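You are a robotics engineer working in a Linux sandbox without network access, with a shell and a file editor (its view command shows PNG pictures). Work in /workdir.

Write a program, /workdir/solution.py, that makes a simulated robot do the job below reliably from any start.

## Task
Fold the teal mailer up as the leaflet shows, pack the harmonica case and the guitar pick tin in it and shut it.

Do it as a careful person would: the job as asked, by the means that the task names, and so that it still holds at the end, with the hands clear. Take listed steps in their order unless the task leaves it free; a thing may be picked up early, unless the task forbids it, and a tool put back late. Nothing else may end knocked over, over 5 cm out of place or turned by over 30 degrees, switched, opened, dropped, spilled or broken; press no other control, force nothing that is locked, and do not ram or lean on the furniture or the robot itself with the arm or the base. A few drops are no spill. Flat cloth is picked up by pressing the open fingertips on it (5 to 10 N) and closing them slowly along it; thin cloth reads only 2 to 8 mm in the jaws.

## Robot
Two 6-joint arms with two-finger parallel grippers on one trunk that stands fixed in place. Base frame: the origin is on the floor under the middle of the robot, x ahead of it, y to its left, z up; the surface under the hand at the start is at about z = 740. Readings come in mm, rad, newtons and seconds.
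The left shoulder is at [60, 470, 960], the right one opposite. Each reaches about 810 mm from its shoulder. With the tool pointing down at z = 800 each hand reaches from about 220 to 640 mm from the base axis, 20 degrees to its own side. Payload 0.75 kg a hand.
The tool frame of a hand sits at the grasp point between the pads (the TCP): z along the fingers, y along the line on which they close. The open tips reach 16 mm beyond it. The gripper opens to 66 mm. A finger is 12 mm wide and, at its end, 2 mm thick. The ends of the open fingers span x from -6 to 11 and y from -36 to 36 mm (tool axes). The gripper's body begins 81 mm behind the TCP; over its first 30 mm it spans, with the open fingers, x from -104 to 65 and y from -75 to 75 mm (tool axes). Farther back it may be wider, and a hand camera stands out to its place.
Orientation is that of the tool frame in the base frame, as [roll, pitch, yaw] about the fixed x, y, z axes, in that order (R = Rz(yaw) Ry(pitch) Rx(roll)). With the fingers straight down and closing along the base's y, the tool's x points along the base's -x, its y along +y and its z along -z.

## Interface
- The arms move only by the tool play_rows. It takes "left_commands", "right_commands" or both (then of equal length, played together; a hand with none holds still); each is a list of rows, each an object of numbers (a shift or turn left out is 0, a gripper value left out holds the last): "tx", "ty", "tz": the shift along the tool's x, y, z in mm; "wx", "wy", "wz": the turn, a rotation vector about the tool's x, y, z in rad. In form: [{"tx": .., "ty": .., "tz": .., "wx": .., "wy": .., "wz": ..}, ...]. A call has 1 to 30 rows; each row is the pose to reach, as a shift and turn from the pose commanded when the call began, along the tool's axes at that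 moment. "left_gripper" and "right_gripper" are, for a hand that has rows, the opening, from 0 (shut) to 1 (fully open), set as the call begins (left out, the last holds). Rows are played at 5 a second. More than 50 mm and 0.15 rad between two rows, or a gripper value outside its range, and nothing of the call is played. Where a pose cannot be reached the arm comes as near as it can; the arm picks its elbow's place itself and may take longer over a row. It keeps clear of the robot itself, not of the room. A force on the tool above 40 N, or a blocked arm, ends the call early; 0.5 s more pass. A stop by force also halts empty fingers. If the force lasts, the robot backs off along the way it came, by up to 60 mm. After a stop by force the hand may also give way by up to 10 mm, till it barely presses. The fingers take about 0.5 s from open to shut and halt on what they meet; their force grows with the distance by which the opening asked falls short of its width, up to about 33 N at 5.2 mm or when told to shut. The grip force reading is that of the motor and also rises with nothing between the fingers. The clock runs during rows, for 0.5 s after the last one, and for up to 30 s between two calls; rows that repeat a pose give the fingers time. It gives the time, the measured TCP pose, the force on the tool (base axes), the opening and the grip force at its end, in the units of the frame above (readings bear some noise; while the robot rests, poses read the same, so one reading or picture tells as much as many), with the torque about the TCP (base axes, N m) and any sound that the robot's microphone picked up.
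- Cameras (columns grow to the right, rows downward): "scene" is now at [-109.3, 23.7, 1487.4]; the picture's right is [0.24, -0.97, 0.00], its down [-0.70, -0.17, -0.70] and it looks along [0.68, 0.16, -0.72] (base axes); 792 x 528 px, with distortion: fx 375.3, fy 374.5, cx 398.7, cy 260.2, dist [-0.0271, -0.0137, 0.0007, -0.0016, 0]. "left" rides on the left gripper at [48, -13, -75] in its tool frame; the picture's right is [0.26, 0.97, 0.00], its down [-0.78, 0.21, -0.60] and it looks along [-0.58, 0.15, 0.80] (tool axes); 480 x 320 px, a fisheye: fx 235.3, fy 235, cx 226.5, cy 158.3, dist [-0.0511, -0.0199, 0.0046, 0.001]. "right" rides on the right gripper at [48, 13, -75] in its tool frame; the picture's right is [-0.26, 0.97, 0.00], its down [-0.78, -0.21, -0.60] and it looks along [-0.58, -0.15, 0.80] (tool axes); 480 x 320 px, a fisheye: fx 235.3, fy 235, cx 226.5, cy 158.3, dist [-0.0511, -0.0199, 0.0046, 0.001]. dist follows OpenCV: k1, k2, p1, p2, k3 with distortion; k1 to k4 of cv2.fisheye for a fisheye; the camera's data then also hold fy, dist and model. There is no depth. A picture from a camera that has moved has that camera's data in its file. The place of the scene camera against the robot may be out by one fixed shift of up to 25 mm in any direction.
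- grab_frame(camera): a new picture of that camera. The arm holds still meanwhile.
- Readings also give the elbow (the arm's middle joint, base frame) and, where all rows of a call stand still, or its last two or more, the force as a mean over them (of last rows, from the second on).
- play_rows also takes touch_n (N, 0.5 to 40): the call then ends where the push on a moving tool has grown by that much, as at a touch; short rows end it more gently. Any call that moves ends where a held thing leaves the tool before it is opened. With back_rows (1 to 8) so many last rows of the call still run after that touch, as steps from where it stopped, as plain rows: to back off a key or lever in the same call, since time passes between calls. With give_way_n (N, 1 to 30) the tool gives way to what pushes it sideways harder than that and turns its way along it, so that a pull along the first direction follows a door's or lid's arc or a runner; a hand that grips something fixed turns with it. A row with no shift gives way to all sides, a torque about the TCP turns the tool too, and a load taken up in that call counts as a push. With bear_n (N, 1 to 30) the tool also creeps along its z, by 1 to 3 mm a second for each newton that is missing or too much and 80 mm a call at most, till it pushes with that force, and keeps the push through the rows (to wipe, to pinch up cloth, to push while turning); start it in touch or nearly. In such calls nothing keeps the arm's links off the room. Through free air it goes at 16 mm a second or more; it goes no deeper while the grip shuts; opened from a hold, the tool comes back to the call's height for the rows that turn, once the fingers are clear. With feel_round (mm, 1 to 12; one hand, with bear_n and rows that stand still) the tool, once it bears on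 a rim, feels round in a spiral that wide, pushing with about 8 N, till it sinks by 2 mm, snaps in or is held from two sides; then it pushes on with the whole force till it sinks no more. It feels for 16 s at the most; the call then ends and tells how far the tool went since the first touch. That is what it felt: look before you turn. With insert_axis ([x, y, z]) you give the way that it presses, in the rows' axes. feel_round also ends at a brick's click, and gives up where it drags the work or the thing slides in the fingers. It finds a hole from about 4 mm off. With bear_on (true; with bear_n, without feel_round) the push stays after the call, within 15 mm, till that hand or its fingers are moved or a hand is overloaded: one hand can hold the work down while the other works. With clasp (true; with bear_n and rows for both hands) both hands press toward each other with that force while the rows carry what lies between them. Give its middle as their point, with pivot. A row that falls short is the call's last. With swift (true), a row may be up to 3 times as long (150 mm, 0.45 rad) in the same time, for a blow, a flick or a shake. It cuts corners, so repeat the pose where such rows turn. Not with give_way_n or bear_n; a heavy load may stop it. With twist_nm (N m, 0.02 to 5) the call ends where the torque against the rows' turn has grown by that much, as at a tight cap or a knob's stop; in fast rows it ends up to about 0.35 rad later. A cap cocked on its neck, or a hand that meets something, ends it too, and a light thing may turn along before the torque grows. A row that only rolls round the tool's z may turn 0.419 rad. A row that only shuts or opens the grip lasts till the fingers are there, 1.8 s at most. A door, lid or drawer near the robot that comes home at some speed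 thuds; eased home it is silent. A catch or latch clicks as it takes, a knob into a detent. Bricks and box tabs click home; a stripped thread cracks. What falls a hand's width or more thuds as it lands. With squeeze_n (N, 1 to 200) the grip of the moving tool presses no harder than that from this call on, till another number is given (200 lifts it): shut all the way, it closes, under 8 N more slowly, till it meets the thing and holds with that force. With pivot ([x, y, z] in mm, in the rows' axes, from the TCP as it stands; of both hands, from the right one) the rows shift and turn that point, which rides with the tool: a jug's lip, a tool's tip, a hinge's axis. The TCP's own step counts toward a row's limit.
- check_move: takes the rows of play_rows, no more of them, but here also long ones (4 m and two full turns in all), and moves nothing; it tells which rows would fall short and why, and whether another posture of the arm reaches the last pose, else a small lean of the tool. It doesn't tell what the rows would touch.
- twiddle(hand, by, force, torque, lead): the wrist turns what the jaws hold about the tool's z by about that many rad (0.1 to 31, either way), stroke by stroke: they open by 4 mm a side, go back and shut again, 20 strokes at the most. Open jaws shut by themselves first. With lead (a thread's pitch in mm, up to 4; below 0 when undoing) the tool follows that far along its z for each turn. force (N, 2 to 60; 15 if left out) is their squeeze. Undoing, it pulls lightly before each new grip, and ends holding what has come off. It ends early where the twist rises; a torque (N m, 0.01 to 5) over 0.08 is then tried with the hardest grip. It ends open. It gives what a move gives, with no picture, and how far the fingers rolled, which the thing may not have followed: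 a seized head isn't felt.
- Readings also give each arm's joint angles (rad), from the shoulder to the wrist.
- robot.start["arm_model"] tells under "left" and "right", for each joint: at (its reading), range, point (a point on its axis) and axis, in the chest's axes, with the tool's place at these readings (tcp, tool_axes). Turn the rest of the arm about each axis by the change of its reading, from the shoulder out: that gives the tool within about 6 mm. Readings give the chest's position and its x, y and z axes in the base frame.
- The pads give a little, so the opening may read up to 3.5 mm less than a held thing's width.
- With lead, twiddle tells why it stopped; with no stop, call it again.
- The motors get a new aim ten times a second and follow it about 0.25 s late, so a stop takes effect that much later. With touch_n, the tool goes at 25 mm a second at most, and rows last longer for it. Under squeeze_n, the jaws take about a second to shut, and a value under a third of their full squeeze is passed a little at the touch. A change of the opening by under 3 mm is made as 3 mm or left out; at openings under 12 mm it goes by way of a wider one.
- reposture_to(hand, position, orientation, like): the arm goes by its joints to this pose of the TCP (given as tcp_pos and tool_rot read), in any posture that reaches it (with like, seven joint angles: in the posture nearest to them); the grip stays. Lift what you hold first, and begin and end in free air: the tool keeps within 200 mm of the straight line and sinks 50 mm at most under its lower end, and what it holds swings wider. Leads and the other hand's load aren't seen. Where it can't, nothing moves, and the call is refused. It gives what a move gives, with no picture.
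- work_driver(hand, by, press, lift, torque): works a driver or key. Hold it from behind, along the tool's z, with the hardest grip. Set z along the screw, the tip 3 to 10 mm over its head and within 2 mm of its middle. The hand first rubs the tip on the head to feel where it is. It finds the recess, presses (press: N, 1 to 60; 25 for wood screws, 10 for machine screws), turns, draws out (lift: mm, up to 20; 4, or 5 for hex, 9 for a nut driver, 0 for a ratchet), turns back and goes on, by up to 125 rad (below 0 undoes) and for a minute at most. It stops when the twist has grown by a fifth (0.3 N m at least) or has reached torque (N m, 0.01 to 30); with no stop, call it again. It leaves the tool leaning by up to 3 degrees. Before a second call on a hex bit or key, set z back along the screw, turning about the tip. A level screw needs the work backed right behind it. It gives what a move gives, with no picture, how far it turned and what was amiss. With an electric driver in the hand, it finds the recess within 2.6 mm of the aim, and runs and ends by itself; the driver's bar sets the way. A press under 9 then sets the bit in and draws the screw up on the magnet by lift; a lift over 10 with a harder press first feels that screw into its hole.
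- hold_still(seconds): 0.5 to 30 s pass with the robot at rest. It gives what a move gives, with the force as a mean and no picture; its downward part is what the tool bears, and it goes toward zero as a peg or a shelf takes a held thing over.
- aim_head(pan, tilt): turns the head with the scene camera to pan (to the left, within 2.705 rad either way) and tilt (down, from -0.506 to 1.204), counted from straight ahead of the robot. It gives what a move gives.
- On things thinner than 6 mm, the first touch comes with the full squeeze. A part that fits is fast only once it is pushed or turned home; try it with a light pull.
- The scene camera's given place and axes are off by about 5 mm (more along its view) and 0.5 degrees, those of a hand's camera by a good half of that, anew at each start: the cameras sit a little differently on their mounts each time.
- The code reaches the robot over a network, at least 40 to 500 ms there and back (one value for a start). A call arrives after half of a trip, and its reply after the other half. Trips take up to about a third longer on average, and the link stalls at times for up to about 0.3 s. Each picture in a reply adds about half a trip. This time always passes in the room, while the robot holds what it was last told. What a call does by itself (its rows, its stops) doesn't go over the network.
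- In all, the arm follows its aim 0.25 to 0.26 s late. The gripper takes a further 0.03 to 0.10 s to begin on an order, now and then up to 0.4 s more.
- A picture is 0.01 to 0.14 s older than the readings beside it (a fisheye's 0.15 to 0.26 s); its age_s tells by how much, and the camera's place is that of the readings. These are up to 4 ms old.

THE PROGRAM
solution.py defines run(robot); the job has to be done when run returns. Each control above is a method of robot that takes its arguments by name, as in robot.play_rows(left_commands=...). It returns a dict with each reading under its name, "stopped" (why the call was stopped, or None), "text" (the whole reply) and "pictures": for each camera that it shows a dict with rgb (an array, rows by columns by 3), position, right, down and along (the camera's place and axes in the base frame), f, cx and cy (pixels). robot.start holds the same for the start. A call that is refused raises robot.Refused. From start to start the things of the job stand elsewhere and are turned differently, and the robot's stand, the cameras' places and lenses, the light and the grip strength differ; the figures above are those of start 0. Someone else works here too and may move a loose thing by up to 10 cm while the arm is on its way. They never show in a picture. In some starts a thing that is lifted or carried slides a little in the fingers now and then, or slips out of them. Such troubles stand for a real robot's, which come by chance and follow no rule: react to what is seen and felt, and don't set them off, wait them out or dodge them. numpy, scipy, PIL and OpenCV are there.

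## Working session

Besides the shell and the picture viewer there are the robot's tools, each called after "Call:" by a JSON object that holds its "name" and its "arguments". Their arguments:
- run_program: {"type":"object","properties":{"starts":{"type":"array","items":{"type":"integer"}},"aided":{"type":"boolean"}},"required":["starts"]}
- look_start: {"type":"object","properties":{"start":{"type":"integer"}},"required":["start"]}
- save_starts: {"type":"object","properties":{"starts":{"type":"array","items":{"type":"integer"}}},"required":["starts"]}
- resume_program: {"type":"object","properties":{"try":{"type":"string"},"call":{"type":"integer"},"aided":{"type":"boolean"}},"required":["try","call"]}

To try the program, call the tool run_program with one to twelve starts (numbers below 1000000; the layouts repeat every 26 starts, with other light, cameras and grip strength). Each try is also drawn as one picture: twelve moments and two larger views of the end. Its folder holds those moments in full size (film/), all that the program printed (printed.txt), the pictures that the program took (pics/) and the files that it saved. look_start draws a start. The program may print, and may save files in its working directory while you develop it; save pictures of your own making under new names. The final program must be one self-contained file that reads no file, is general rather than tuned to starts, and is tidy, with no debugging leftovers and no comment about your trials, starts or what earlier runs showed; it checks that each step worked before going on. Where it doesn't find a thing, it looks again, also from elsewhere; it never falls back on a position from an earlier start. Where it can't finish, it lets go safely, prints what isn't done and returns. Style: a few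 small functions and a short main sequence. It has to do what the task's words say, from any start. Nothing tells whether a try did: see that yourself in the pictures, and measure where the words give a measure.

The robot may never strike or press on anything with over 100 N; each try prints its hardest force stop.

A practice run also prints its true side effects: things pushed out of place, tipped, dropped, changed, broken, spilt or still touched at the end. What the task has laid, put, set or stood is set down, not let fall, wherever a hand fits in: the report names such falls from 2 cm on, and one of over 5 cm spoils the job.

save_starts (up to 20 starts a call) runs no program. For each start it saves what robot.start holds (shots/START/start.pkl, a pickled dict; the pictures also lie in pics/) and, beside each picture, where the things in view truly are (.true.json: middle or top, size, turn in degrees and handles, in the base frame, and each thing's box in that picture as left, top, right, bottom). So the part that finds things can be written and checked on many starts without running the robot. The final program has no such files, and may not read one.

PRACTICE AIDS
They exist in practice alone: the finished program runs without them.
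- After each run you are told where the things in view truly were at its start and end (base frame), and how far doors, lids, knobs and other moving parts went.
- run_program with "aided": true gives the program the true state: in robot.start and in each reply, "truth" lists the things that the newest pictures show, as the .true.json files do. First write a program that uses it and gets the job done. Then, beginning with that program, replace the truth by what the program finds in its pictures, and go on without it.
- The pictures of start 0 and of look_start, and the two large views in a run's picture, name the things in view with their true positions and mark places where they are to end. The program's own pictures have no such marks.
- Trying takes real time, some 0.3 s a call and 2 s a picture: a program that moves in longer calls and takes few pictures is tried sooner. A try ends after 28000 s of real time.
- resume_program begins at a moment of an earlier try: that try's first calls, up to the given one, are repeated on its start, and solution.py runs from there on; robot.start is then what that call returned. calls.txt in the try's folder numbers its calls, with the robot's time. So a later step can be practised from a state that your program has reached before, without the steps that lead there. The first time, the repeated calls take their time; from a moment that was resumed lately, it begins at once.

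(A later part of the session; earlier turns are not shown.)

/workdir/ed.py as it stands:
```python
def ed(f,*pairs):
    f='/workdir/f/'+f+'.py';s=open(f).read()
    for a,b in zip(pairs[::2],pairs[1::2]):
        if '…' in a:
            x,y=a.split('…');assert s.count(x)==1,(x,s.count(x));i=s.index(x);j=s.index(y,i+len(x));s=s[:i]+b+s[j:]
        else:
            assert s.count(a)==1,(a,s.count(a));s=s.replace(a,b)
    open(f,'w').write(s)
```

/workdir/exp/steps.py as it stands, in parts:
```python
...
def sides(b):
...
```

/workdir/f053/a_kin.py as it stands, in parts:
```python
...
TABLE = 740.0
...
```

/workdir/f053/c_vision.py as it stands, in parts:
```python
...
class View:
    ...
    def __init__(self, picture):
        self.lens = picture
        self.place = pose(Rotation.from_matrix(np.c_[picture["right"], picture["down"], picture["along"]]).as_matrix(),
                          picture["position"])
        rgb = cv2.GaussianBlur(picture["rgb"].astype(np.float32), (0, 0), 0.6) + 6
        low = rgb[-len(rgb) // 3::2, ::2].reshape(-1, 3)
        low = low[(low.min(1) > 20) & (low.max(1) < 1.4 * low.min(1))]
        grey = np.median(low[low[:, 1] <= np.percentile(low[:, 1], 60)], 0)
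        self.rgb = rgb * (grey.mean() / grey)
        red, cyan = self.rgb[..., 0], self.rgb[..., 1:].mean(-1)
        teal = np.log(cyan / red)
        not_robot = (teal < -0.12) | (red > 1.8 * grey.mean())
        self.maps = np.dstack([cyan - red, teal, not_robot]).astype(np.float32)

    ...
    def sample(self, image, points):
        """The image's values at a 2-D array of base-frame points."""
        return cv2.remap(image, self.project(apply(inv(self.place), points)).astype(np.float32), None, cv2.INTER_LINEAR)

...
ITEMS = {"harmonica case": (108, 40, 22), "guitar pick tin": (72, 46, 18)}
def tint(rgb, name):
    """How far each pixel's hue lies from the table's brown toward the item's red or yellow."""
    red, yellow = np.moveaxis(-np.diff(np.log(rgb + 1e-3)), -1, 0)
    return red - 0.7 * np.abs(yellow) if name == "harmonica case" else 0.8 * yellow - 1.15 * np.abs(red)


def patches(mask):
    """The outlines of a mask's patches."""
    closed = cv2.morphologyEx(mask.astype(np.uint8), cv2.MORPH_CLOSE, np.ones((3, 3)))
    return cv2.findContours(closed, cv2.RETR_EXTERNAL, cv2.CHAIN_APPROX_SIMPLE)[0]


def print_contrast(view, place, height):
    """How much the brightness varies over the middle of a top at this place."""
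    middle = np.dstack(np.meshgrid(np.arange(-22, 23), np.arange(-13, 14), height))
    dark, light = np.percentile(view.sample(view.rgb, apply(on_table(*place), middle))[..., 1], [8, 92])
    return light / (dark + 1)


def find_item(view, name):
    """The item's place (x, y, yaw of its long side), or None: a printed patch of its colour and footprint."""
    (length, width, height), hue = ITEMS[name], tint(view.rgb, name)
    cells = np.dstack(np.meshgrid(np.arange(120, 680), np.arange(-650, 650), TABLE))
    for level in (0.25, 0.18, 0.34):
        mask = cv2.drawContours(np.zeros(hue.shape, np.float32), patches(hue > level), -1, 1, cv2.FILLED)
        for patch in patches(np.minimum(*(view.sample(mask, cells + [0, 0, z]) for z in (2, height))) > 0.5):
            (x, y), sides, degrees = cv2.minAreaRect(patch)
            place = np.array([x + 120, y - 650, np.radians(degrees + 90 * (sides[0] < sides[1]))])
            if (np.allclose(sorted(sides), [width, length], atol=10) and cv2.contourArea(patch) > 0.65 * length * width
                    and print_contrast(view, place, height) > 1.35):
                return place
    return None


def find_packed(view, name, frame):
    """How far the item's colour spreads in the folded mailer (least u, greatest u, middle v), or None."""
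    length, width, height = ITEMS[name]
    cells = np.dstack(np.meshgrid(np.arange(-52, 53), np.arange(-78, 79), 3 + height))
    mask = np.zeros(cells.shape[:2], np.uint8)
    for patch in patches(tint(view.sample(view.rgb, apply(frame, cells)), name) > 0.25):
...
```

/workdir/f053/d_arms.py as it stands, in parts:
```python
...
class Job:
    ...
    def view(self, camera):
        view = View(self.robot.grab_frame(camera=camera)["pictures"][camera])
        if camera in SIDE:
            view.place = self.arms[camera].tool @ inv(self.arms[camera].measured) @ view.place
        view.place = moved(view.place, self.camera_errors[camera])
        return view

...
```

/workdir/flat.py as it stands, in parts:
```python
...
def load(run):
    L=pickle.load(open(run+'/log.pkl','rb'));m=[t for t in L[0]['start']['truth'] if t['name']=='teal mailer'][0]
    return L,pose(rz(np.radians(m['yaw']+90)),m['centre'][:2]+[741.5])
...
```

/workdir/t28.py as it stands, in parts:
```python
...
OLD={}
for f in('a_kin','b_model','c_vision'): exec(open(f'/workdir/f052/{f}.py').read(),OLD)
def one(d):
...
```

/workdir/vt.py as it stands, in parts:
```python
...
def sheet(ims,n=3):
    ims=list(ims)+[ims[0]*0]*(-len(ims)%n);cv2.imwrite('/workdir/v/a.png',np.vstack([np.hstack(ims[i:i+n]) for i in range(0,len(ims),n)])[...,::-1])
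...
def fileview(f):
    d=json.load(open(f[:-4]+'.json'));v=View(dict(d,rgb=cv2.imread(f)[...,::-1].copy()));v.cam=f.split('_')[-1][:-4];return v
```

```bash
cd /workdir && cat > t29.py <<'E'
"last look inside of each try of a run"
from vt import *
ims=[]
for d in sorted(sum([glob.glob('runs/%s_start*'%r) for r in sys.argv[1:]],[])):
    best=None
    for f in sorted(glob.glob(d+'/pics/*_left.json')):
        j=json.load(open(f))
        if abs(j['position'][1])<130 and 880<j['position'][2]<960 and int(f.split('/')[-1][:3])>400: best=f
    if best is None: continue
    im=cv2.imread(best[:-4]+'png')[...,::-1].copy()[:220,70:410].copy();cv2.putText(im,d.split('start')[1],(5,20),0,.7,(255,255,255),2);ims.append(im)
sheet(ims,4)
E
python3 t29.py 052 056; grep -n "stop" runs/056_start168/calls.txt | head; head -5 runs/056_start168/calls.txt | cut -c1-300
```

```text
1 2.3 s reposture_to
2 4.7 s reposture_to
3 6.0 s aim_head
4 6.2 s grab_frame
5 8.2 s reposture_to
```

View /workdir/v/a.png

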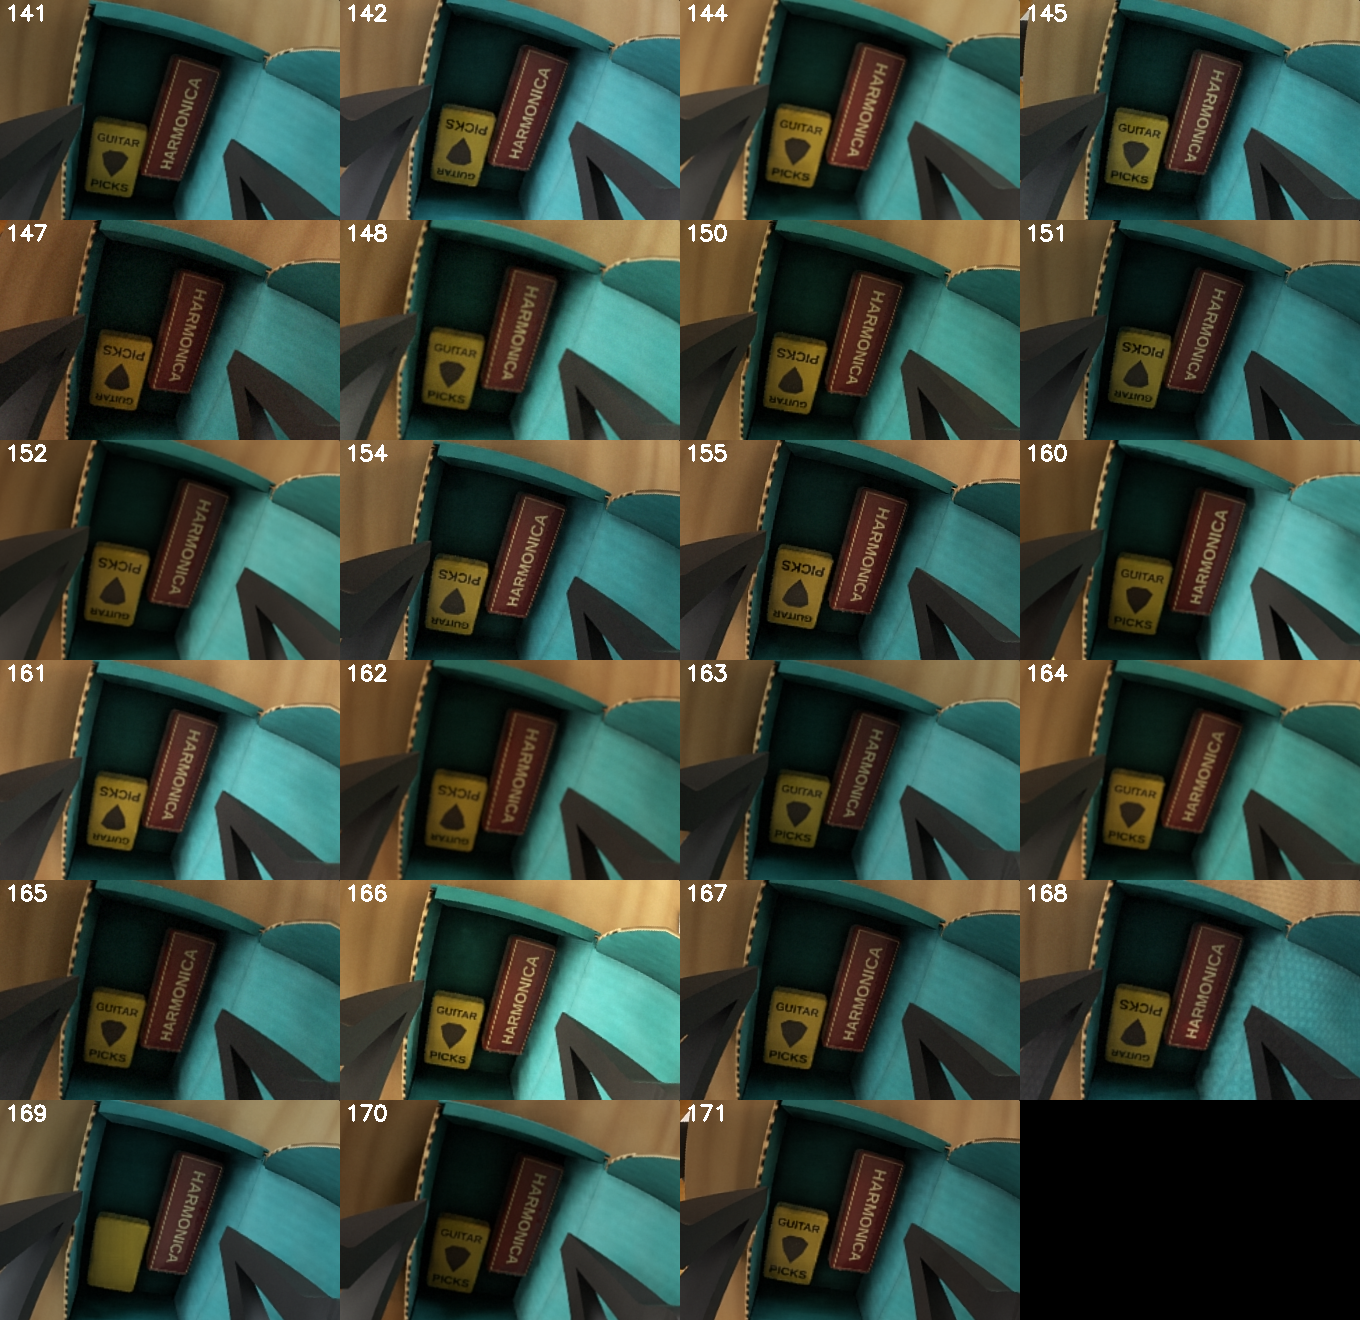

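```bash
cd /workdir && cat > t30.py <<'E'
"pictures of a try between two numbers"
from vt import *
d='runs/'+sys.argv[1];a,b=map(int,sys.argv[2:4]);cams=sys.argv[4:] or ['scene','left','right'];ims=[]
for f in sorted(glob.glob(d+'/pics/*.png'),key=lambda f:int(f.split('/')[-1].split('_')[0])):
    n,c=f.split('/')[-1][:-4].split('_')
    if a<=int(n)<=b and c in cams:
        im=cv2.imread(f)[...,::-1]
        im=im[:280,186:606] if c=='scene' else im
        im=cv2.resize(im,(360,240));cv2.putText(im,n+c,(5,20),0,.6,(255,255,255),2);ims.append(im)
sheet(ims[:16],4)
E
ls runs/056_start169/pics | grep png | tail -62 | tr '\n' ' '; echo; ls runs/056_start168/pics | grep png | sed -n 17,30p | tr '\n' ' '
```

```text
528_right.png 539_scene.png 540_left.png 541_right.png 544_right.png 546_scene.png 549_right.png 554_scene.png 555_left.png 556_right.png 563_scene.png 564_left.png 565_right.png 568_right.png 570_scene.png 572_right.png 574_right.png 576_right.png 579_right.png 581_scene.png 583_right.png 585_right.png 587_right.png 593_scene.png 594_left.png 595_right.png 602_right.png 604_scene.png 605_left.png 606_right.png 609_right.png 616_right.png 618_scene.png 619_left.png 620_right.png 623_left.png 625_scene.png 627_left.png 630_left.png 635_scene.png 636_left.png 637_right.png 644_left.png 646_scene.png 647_left.png 648_right.png 654_scene.png 655_left.png 669_scene.png 670_left.png 675_scene.png 676_left.png 677_right.png 694_scene.png 695_left.png 696_right.png 702_scene.png 703_left.png 720_scene.png 721_left.png 722_right.png 724_left.png 
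036_scene.png 038_scene.png 042_left.png 051_scene.png 052_left.png 053_right.png 054_scene.png 057_left.png 067_left.png 071_scene.png 074_right.png 084_right.png 087_scene.png 108_scene.png 
```

```bash
cd /workdir && python3 t30.py 056_start169 549 602 right scene; cp v/a.png v/b.png; python3 t30.py 056_start168 38 67
```

```text
(no output)
```

View /workdir/v/b.png

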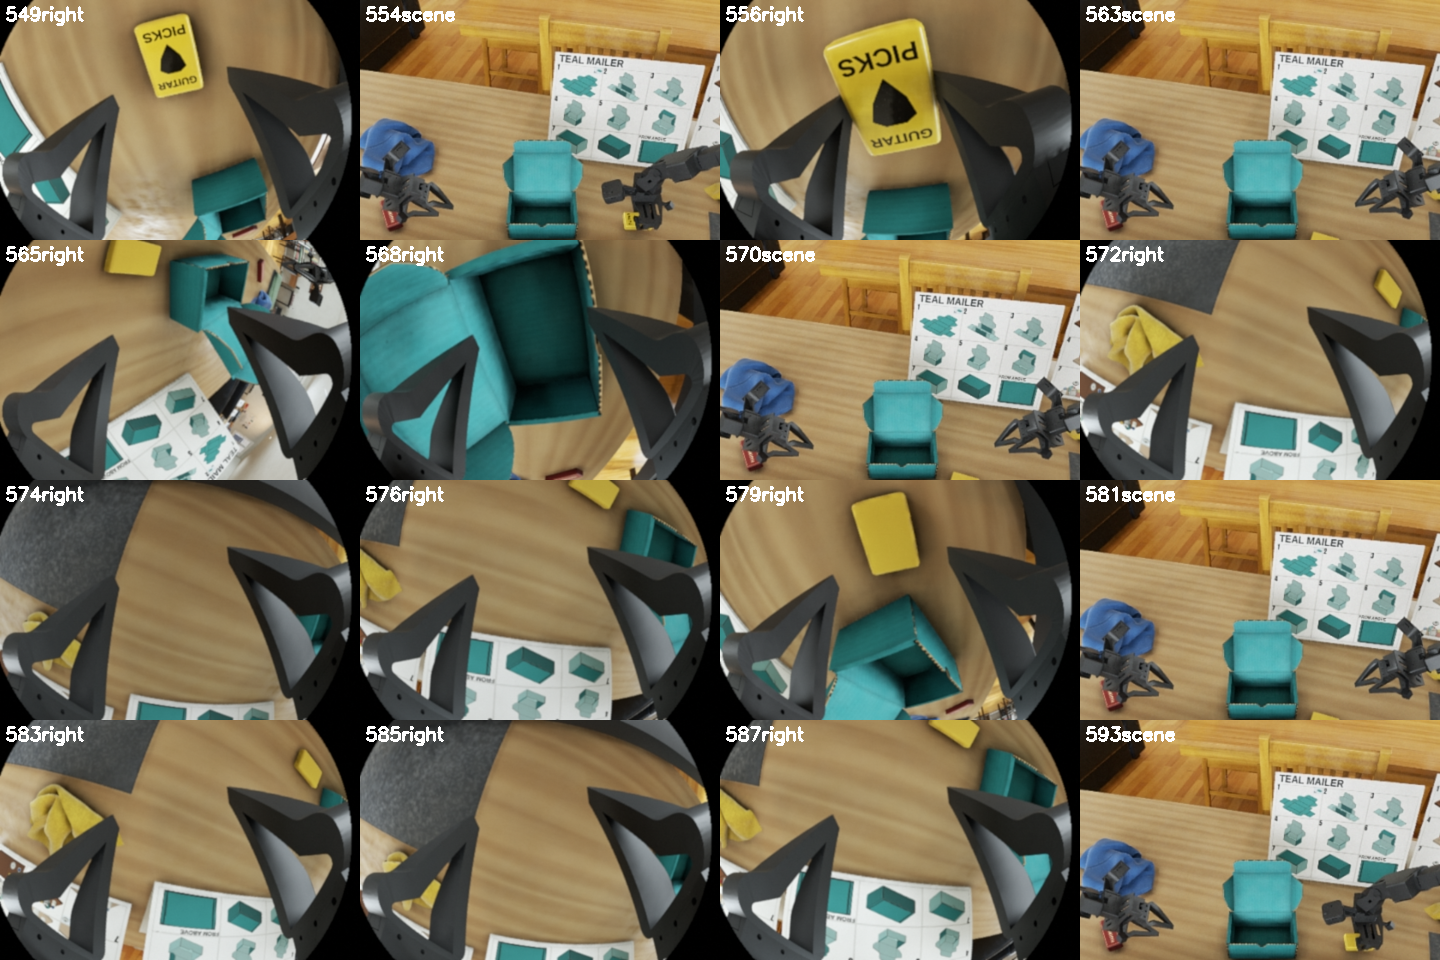

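View /workdir/v/a.png

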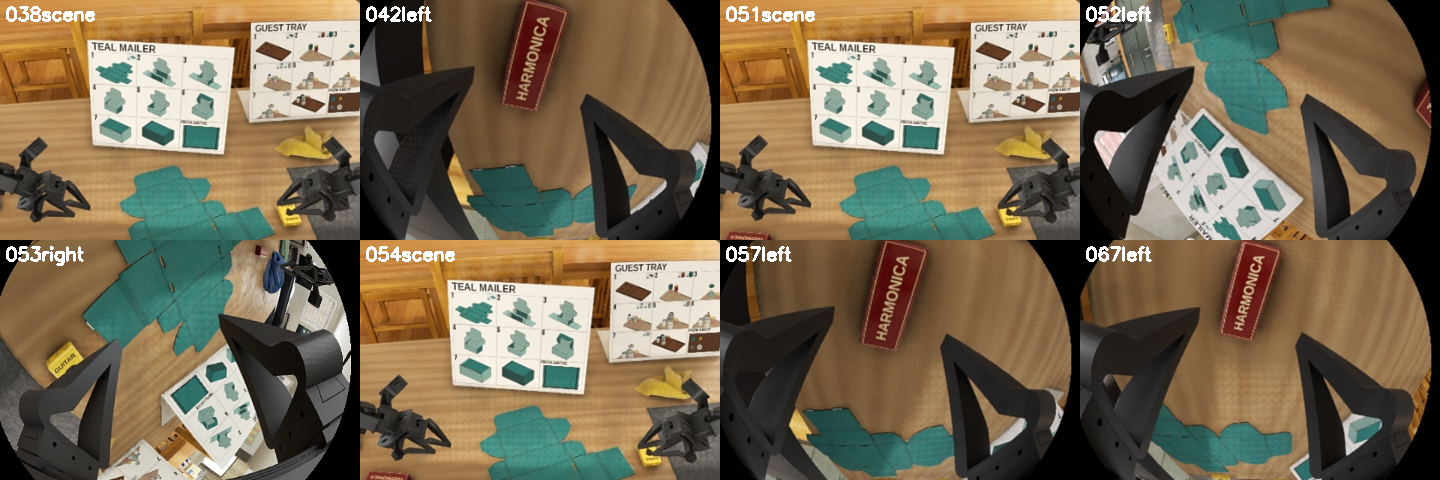

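```bash
cd /workdir && awk '{printf "%s:%s ", $1, substr($4,1,4)}' runs/056_start168/calls.txt | tr ' ' '\n' | sed -n 235,345p | tr '\n' ' '; ls runs/056_start168/pics | grep png | awk -F_ '$1>230 && $1<360' | tr '\n' ' '; ls runs/056_start168 runs/056_start168/film
```

```text
235:play 236:play 237:repo 238:play 239:play 240:repo 241:play 242:play 243:play 244:grab 245:grab 246:repo 247:play 248:play 249:play 250:play 251:play 252:play 253:play 254:play 255:play 256:play 257:play 258:play 259:play 260:play 261:play 262:play 263:play 264:play 265:repo 266:play 267:grab 268:grab 269:repo 270:play 271:play 272:repo 273:play 274:play 275:repo 276:play 277:grab 278:grab 279:grab 280:play 281:repo 282:play 283:play 284:play 285:grab 286:grab 287:repo 288:play 289:play 290:play 291:play 292:play 293:play 294:play 295:play 296:play 297:play 298:play 299:play 300:play 301:play 302:play 303:play 304:repo 305:play 306:grab 307:grab 308:play 309:play 310:repo 311:play 312:play 313:repo 314:play 315:play 316:play 317:grab 318:grab 319:repo 320:play 321:play 322:play 323:play 324:play 325:play 326:play 327:play 328:play 329:play 330:play 331:play 332:play 333:play 334:play 335:play 336:play 337:repo 338:play 339:grab 340:grab 341:repo 342:play 343:play 344:play 345:play 245_scene.png 246_left.png 256_scene.png 257_left.png 267_scene.png 268_left.png 278_scene.png 279_left.png 302_scene.png 303_left.png 312_scene.png 313_left.png 314_right.png 320_scene.png 321_left.png 342_scene.png 343_left.png 353_scene.png 354_right.png runs/056_start168:
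calls.txt
film
film.png
pics
printed.txt
solution.py

runs/056_start168/film:
00_0s.png
01_77s.png
02_156s.png
03_308s.png
04_418s.png
05_549s.png
06_711s.png
07_791s.png
08_859s.png
09_915s.png
10_972s.png
11_1054s.png
```

```bash
cd /workdir && python3 - <<'E'
from ed import ed
ed('c_vision','def print_contrast(view, place, height):…def find_packed','''def find_item(view, name):
    """The item's place (x, y, yaw of its long side), or None: a patch of its colour that has its footprint.

    The footprint has to fit at two levels of tint, as it doesn't where wood shades into that colour.
    """
    (length, width, height), hue, places = ITEMS[name], tint(view.rgb, name), []
    cells = np.dstack(np.meshgrid(np.arange(120, 680), np.arange(-650, 650), TABLE))
    for level in (0.18, 0.26, 0.34, 0.42):
        mask = cv2.drawContours(np.zeros(hue.shape, np.float32), patches(hue > level), -1, 1, cv2.FILLED)
        for patch in patches(np.minimum(*(view.sample(mask, cells + [0, 0, z]) for z in (2, height))) > 0.5):
            (x, y), sides, degrees = cv2.minAreaRect(patch)
            if np.allclose(sorted(sides), [width, length], atol=10) and cv2.contourArea(patch) > 0.65 * length * width:
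                place = np.array([x + 120, y - 650, np.radians(degrees + 90 * (sides[0] < sides[1]))])
                if any(np.allclose(place[:2], other[:2], atol=5) for other in places):
                    return place
                places.append(place)
    return None


''')
E
python3 t26.py; python3 t28.py | cut -c1-200
python3 - <<'E'
import os;os.chdir('/workdir')
from vt import *
for f in sorted(glob.glob('runs/052_start140/pics/04*.png')): print(f[-14:],find_item(fileview(f),'harmonica case'))
for f in sorted(glob.glob('runs/056_start169/pics/5[78]*.png')): print(f[-14:],find_item(fileview(f),'guitar pick tin'))
E
```

```text
scene harmonica case 86 old 83 new 83 lost []
    [9.5 7.  0.2] [7.8 7.5 0.8] [30.8 26.   2.6]
    [9.9 7.7 0.3] [7.8 7.5 0.7] [30.9 26.1  2. ]
    diff [1.7 3.  2.6]
scene guitar pick tin 86 old 73 new 86 lost []
    [ 6.6 -5.6  0.7] [24.2 14.3  4.5] [189.6 113.   35.7]
    [10.4 -5.4  0.4] [7.6 7.  1.4] [29.3 21.2  4.1]
    diff [206.3 104.6  36.2]
left harmonica case 86 old 62 new 63 lost [530]
    [-2.1 -4.4 -0.1] [13.8 15.9  2.4] [40.6 35.7  5.7]
    [-1.7 -3.5 -0.4] [13.7 16.1  2.1] [40.3 35.9  5.9]
    diff [2.2 1.5 3.8]
left guitar pick tin 86 old 13 new 13 lost [521, 546, 12]
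    [16.6  4.6  8.6] [67.5 51.9 21.6] [245.2 153.4  80.1]
    [-1.5 18.8  0.7] [14.  25.1  5.6] [27.3 57.5 14.8]
    diff [4.4 3.8 9.8]
right harmonica case 86 old 8 new 7 lost [550, 16]
    [ 3.7 -9.6  0.2] [29.9 34.2  2.7] [61.4 64.1  4.6]
    [-3.8 10.3  0.7] [21.7 17.   2.2] [32.4 38.7  3.5]
    diff [1.1 2.7 2.1]
right guitar pick tin 86 old 71 new 70 lost [12]
    [ 1.7 -4.   2.3] [48.3 23.2 12.2] [302.7 148.3  86.5]
    [ 2.2 -0.4  0.5] [11.8 14.9  2.9] [31.9 29.5  7.6]
    diff [299.  143.6  88.4]
521 left guitar pick tin [array([ 245.2, -153.4,   80.1]), None]
527 right guitar pick tin [array([ 302.7, -148.3,   86.5]), array([ 3.7, -4.7, -1.9])]
526 scene guitar pick tin [array([-189.6, -113. ,   35.7]), array([16.7, -8.4, -0.5])]
12 right guitar pick tin [array([-199.,  -23.,   -9.]), None]
518 right guitar pick tin [array([-157.3,  -35.1,   52.5]), array([10.7,  5.6,  4.3])]
scene harmonica case 116 old 20 new 24 lost [('051_start112', 29)] won [('050_start12', 578), ('050_start14', 582), ('050_start18', 578), ('051_start104', 665), ('051_start111', 602)]
    diff [0.3 0.6 0. ] [0.7 0.5 0.7] [1.5 1.7 1.3]
scene guitar pick tin 145 old 56 new 56 lost [] won []
    diff [-0.4 -0.6  0.4] [1.6 1.1 2.4] [6.1 3.1 6.3]
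close harmonica case 78 old 78 new 78 lost [] won []
    diff [ 0.  -0.1  0. ] [0.3 0.2 0.3] [1.1 0.6 1.1]
close guitar pick tin 86 old 85 new 86 lost [] won [('051_start112', 47)]
    diff [-0.2 -0.1 -0. ] [0.7 0.5 0.6] [2.9 1.5 1.5]
far harmonica case 159 old 39 new 40 lost [] won [('050_start14', 31)]
    diff [-0.1 -0.2 -0.1] [0.2 0.3 0.5] [0.5 1.1 1.5]
far guitar pick tin 207 old 52 new 50 lost [('049_start17', 606), ('049_start17', 634), ('049_start3', 641), ('050_start14', 538), ('051_start109', 522)] won [('049_start2', 684), ('050_start10', 557)
    diff [-0.2  0.3 -0. ] [0.5 0.8 0.9] [1.5 2.5 2.4]
in harmonica case 57 old 28 new 28 lost [] won []
    diff [0.3 0.4 1.5] [0.8 0.5 1.4] [2. 1. 6.]
in guitar pick tin 115 old 85 new 85 lost [] won []
    diff [-0.5 -0.2 -0.2] [0.5 0.4 0.5] [1.1 1.  1. ]
s/041_left.png None
s/043_left.png [404.5 308.9   2.7]
s/046_left.png [404.3 304.2   2.6]
/570_scene.png [ 334.1 -164.5    1.2]
/572_right.png [ 309.3 -204.4    1.2]
/574_right.png None
/576_right.png None
/579_right.png [ 317.7 -160.     1.3]
/581_scene.png [ 334.3 -164.6    1.2]
/583_right.png [ 309.4 -204.1    1.2]
/585_right.png None
/587_right.png None
```

```bash
cd /workdir && ./build "LAST='fold the left front ear';MISHAPS=9" && cat rep
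```

```text
#!/usr/bin/env python3
"./rep RUN [step prefix for detail] ; RUN like 040 or 040_start3"
import sys;sys.path.insert(0,'/workdir')
from vt import *
short=lambda k:''.join(w[0] for w in k.split()) if ' ' in k else k[:2].upper()
def main(pat,det):
  for r in sorted(glob.glob('/workdir/runs/%s'%(pat if '_' in pat else pat+'*'))):
    L=pickle.load(open(r+'/log.pkl','rb'));print('==',r[14:],'t=%.0f'%L[-1]['t']);TA={};step=None;tp=None;shown={};worst=np.zeros(3)
    def changed():
        s=' '.join('%s %.0f'%(short(k),v) for k,v in TA.items() if abs(v-shown.get(k,0))>2.5);shown.update({k:v for k,v in TA.items() if abs(v-shown.get(k,0))>2.5});return s
    for i,e in enumerate(L):
        if e['kind']=='note': print('  !! %.0f'%e['t'],e['text'][-330:]);continue
        d=det and e['step'].startswith(det)
        if e['kind']=='pic':
            if e['truth']:
                TA.update(tangles(e['truth']));p=tplace(e['truth']);tp=tp if p is None else p
                if d and L[i-1]['kind']=='move' and p is not None:
                    t=[t for t in e['truth'] if t['name']=='teal mailer'][0]['tilt'];print('          ',dp(tp,e['place']).round(),'tilt %d'%t if t else '',changed())
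        elif e['kind']=='look':
            now={}
            for x in L[i-3:i]:
                if x['kind']=='pic' and x['truth']: now.update(tangles(x['truth']))
            if tp is None: TA.update(e['angles']);err=np.zeros(3)
            else: err=dp(e['place'],tp)
            bad=' '.join('%s %.0f(%.0f)'%(short(k),e['angles'][k],v) for k,v in now.items() if abs(e['angles'][k]-v)>(12 if k.endswith(('top','inner')) else 6));c=changed()
            if (d or not det) and (c or bad or d or np.abs(err-worst).max()>2.5): print('%4.0f %-22s'%(e['t'],e['step'].replace('the ','')),'%.0f %.0f %.0f'%(*e['place'][:2],np.degrees(e['place'][2])),'e%.0f,%.0f,%.0f'%tuple(err),'|',c,'| SEEN '+bad if bad else '','' if e['ok'] else 'LOST');worst=err
        elif d:
            B=on_table(*e['place']);prev=[x for x in L[:i] if x['kind']=='move'][-1:] or [e];s=''
            for h,a in e['arms'].items():
                b=prev[0]['arms'][h]
                if np.abs(a['aim']-b['aim']).max()>1e-6 or abs(a['width']-b['width'])>1 or np.abs(a['push']-b['push']).max()>.1:
                    m=[1,SIDE[h],1];f=lambda v:','.join('%.0f'%x for x in v)
                    s+=' %s %s lag %s F %s w%.1f'%(h[0],f(apply(inv(B)@a['tool'],TIP)*m),f((apply(a['aim'],TIP)-apply(a['tool'],TIP))@B[:3,:3]*m),f(np.array(e['reply'][h+'_contact_force'])@B[:3,:3]*m),a['width'])
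            x=[l for l in e['reply']['text'].split('\n') if l and not l.startswith(('left_','right_','chest','head','time_s','stop','left j','right j'))]
            print('  %4.0f %-14s'%(e['t'],e['where']),s,*x)
main(sys.argv[1],tuple(sys.argv[2:]))
```

Call:
{"name": "run_program", "arguments": {"starts": [168], "aided": true}}

```text
start 168: the program ran to its end; ended at 446 s after 293 calls; force stops 0; side effects: parcel is still touched; picture: runs/057_start168/film.png
truly, at the start (base frame, mm): teal mailer middle [326.0, -19.0, 741.0], turned -69.0 degrees; harmonica case middle [279.0, 373.0, 751.0], turned -6.0 degrees; teal mailer inside top [330.0, -18.0, 743.0], turned -69.0 degrees; guitar pick tin middle [421.0, -290.0, 749.0], turned 99.0 degrees; teal mailer right outer wall middle [369.0, -132.0, 741.0], turned to -0.0 degrees (shut 90.0, open 0.0); teal mailer right front ear middle [285.0, -151.0, 741.0], turned to -0.0 degrees (shut 90.0, open 0.0); teal mailer right wall top middle [382.0, -166.0, 741.0], turned to 0.0 degrees (shut 90.0, open 0.0); teal mailer right inner wall middle [394.0, -199.0, 741.0], turned to 0.0 degrees (shut 90.0, open 0.0); teal mailer front wall middle [246.0, -49.0, 741.0], turned to 0.0 degrees (shut 90.0, open 0.0); teal mailer right back ear middle [444.0, -91.0, 741.0], turned to 0.0 degrees (shut 90.0, open 0.0); teal mailer left wall top middle [271.0, 128.0, 741.0], turned to 0.0 degrees (shut 90.0, open 0.0); teal mailer left back ear middle [367.0, 113.0, 741.0], turned to 0.0 degrees (shut 90.0, open 0.0); teal mailer left inner wall middle [258.0, 161.0, 741.0], turned to 0.0 degrees (shut 90.0, open 0.0); teal mailer left outer wall middle [283.0, 94.0, 741.0], turned to -0.0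 degrees (shut 90.0, open 0.0); teal mailer back wall middle [407.0, 12.0, 741.0], turned to -0.0 degrees (shut 90.0, open 0.0); teal mailer left lid wing middle [451.0, 136.0, 741.0], turned to 0.0 degrees (shut 90.0, open 0.0)
truly, at the end (base frame, mm): teal mailer middle [415.0, -3.0, 741.0], turned -93.0 degrees; harmonica case middle [425.0, 420.0, 751.0], turned -6.0 degrees; teal mailer inside top [419.0, -3.0, 743.0], turned -93.0 degrees; guitar pick tin middle [418.0, -431.0, 751.0], turned 100.0 degrees; teal mailer back wall middle [471.0, -6.0, 774.0], turned to 86.8 degrees (shut 90.0, open 0.0); teal mailer front wall middle [359.0, -1.0, 774.0], turned to 86.2 degrees (shut 90.0, open 0.0); teal mailer right outer wall middle [409.0, -124.0, 742.0], turned to 0.1 degrees (shut 90.0, open 0.0); teal mailer left back ear middle [451.0, 77.0, 774.0], turned to 98.4 degrees (shut 90.0, open 0.0); teal mailer left front ear middle [386.0, 80.0, 774.0], turned to 97.2 degrees (shut 90.0, open 0.0); teal mailer right front ear middle [346.0, -107.0, 772.0], turned to -20.2 degrees (shut 90.0, open 0.0); teal mailer lid middle [510.0, -7.0, 843.0], turned to -43.0 degrees (shut 90.0, open 0.0); teal mailer right wall top middle [408.0, -160.0, 742.0], turned to 0.2 degrees (shut 90.0, open 0.0); teal mailer left outer wall middle [420.0, 118.0, 741.0], turned to -0.0 degrees (shut 90.0, open 0.0); teal mailer right lid wing middle [506.0, -108.0, 843.0], turned to 0.0 degrees (shut 90.0, open 0.0); teal mailer left lid wing middle [514.0, 93.0, 843.0], turned to 1.3 degrees (shut 90.0, open 0.0); teal mailer right inner wall middle [406.0, -195.0, 742.0], turned to -0.0 degrees (shut 90.0, open 0.0)
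truly, parts that move: teal mailer right outer wall turns from 90 (shut) to 0 (open) degrees: -0 at the start, -0 to 0.1 on the way, 0.1 at the end; teal mailer right front ear turns from 90 (shut) to 0 (open) degrees: -0 at the start, -44.3 to 0.3 on the way, -20.2 at the end; teal mailer right wall top turns from 90 (shut) to 0 (open) degrees: 0 at the start, 0 to 0.2 on the way, 0.2 at the end; teal mailer right inner wall turns from 90 (shut) to 0 (open) degrees: 0 at the start, 0 to 0 on the way, -0 at the end; teal mailer front wall turns from 90 (shut) to 0 (open) degrees: 0 at the start, 0 to 151.2 on the way, 86.2 at the end; teal mailer right back ear turns from 90 (shut) to 0 (open) degrees: 0 at the start, -77.7 to 0 on the way, -43.9 at the end; teal mailer left wall top turns from 90 (shut) to 0 (open) degrees: 0 at the start, 0 to 1.2 on the way, 0.9 at the end; teal mailer left back ear turns from 90 (shut) to 0 (open) degrees: 0 at the start, -77.7 to 172 on the way, 98.4 at the end
move the pick tin aside: the guitar pick tin isn't in the fingers
```

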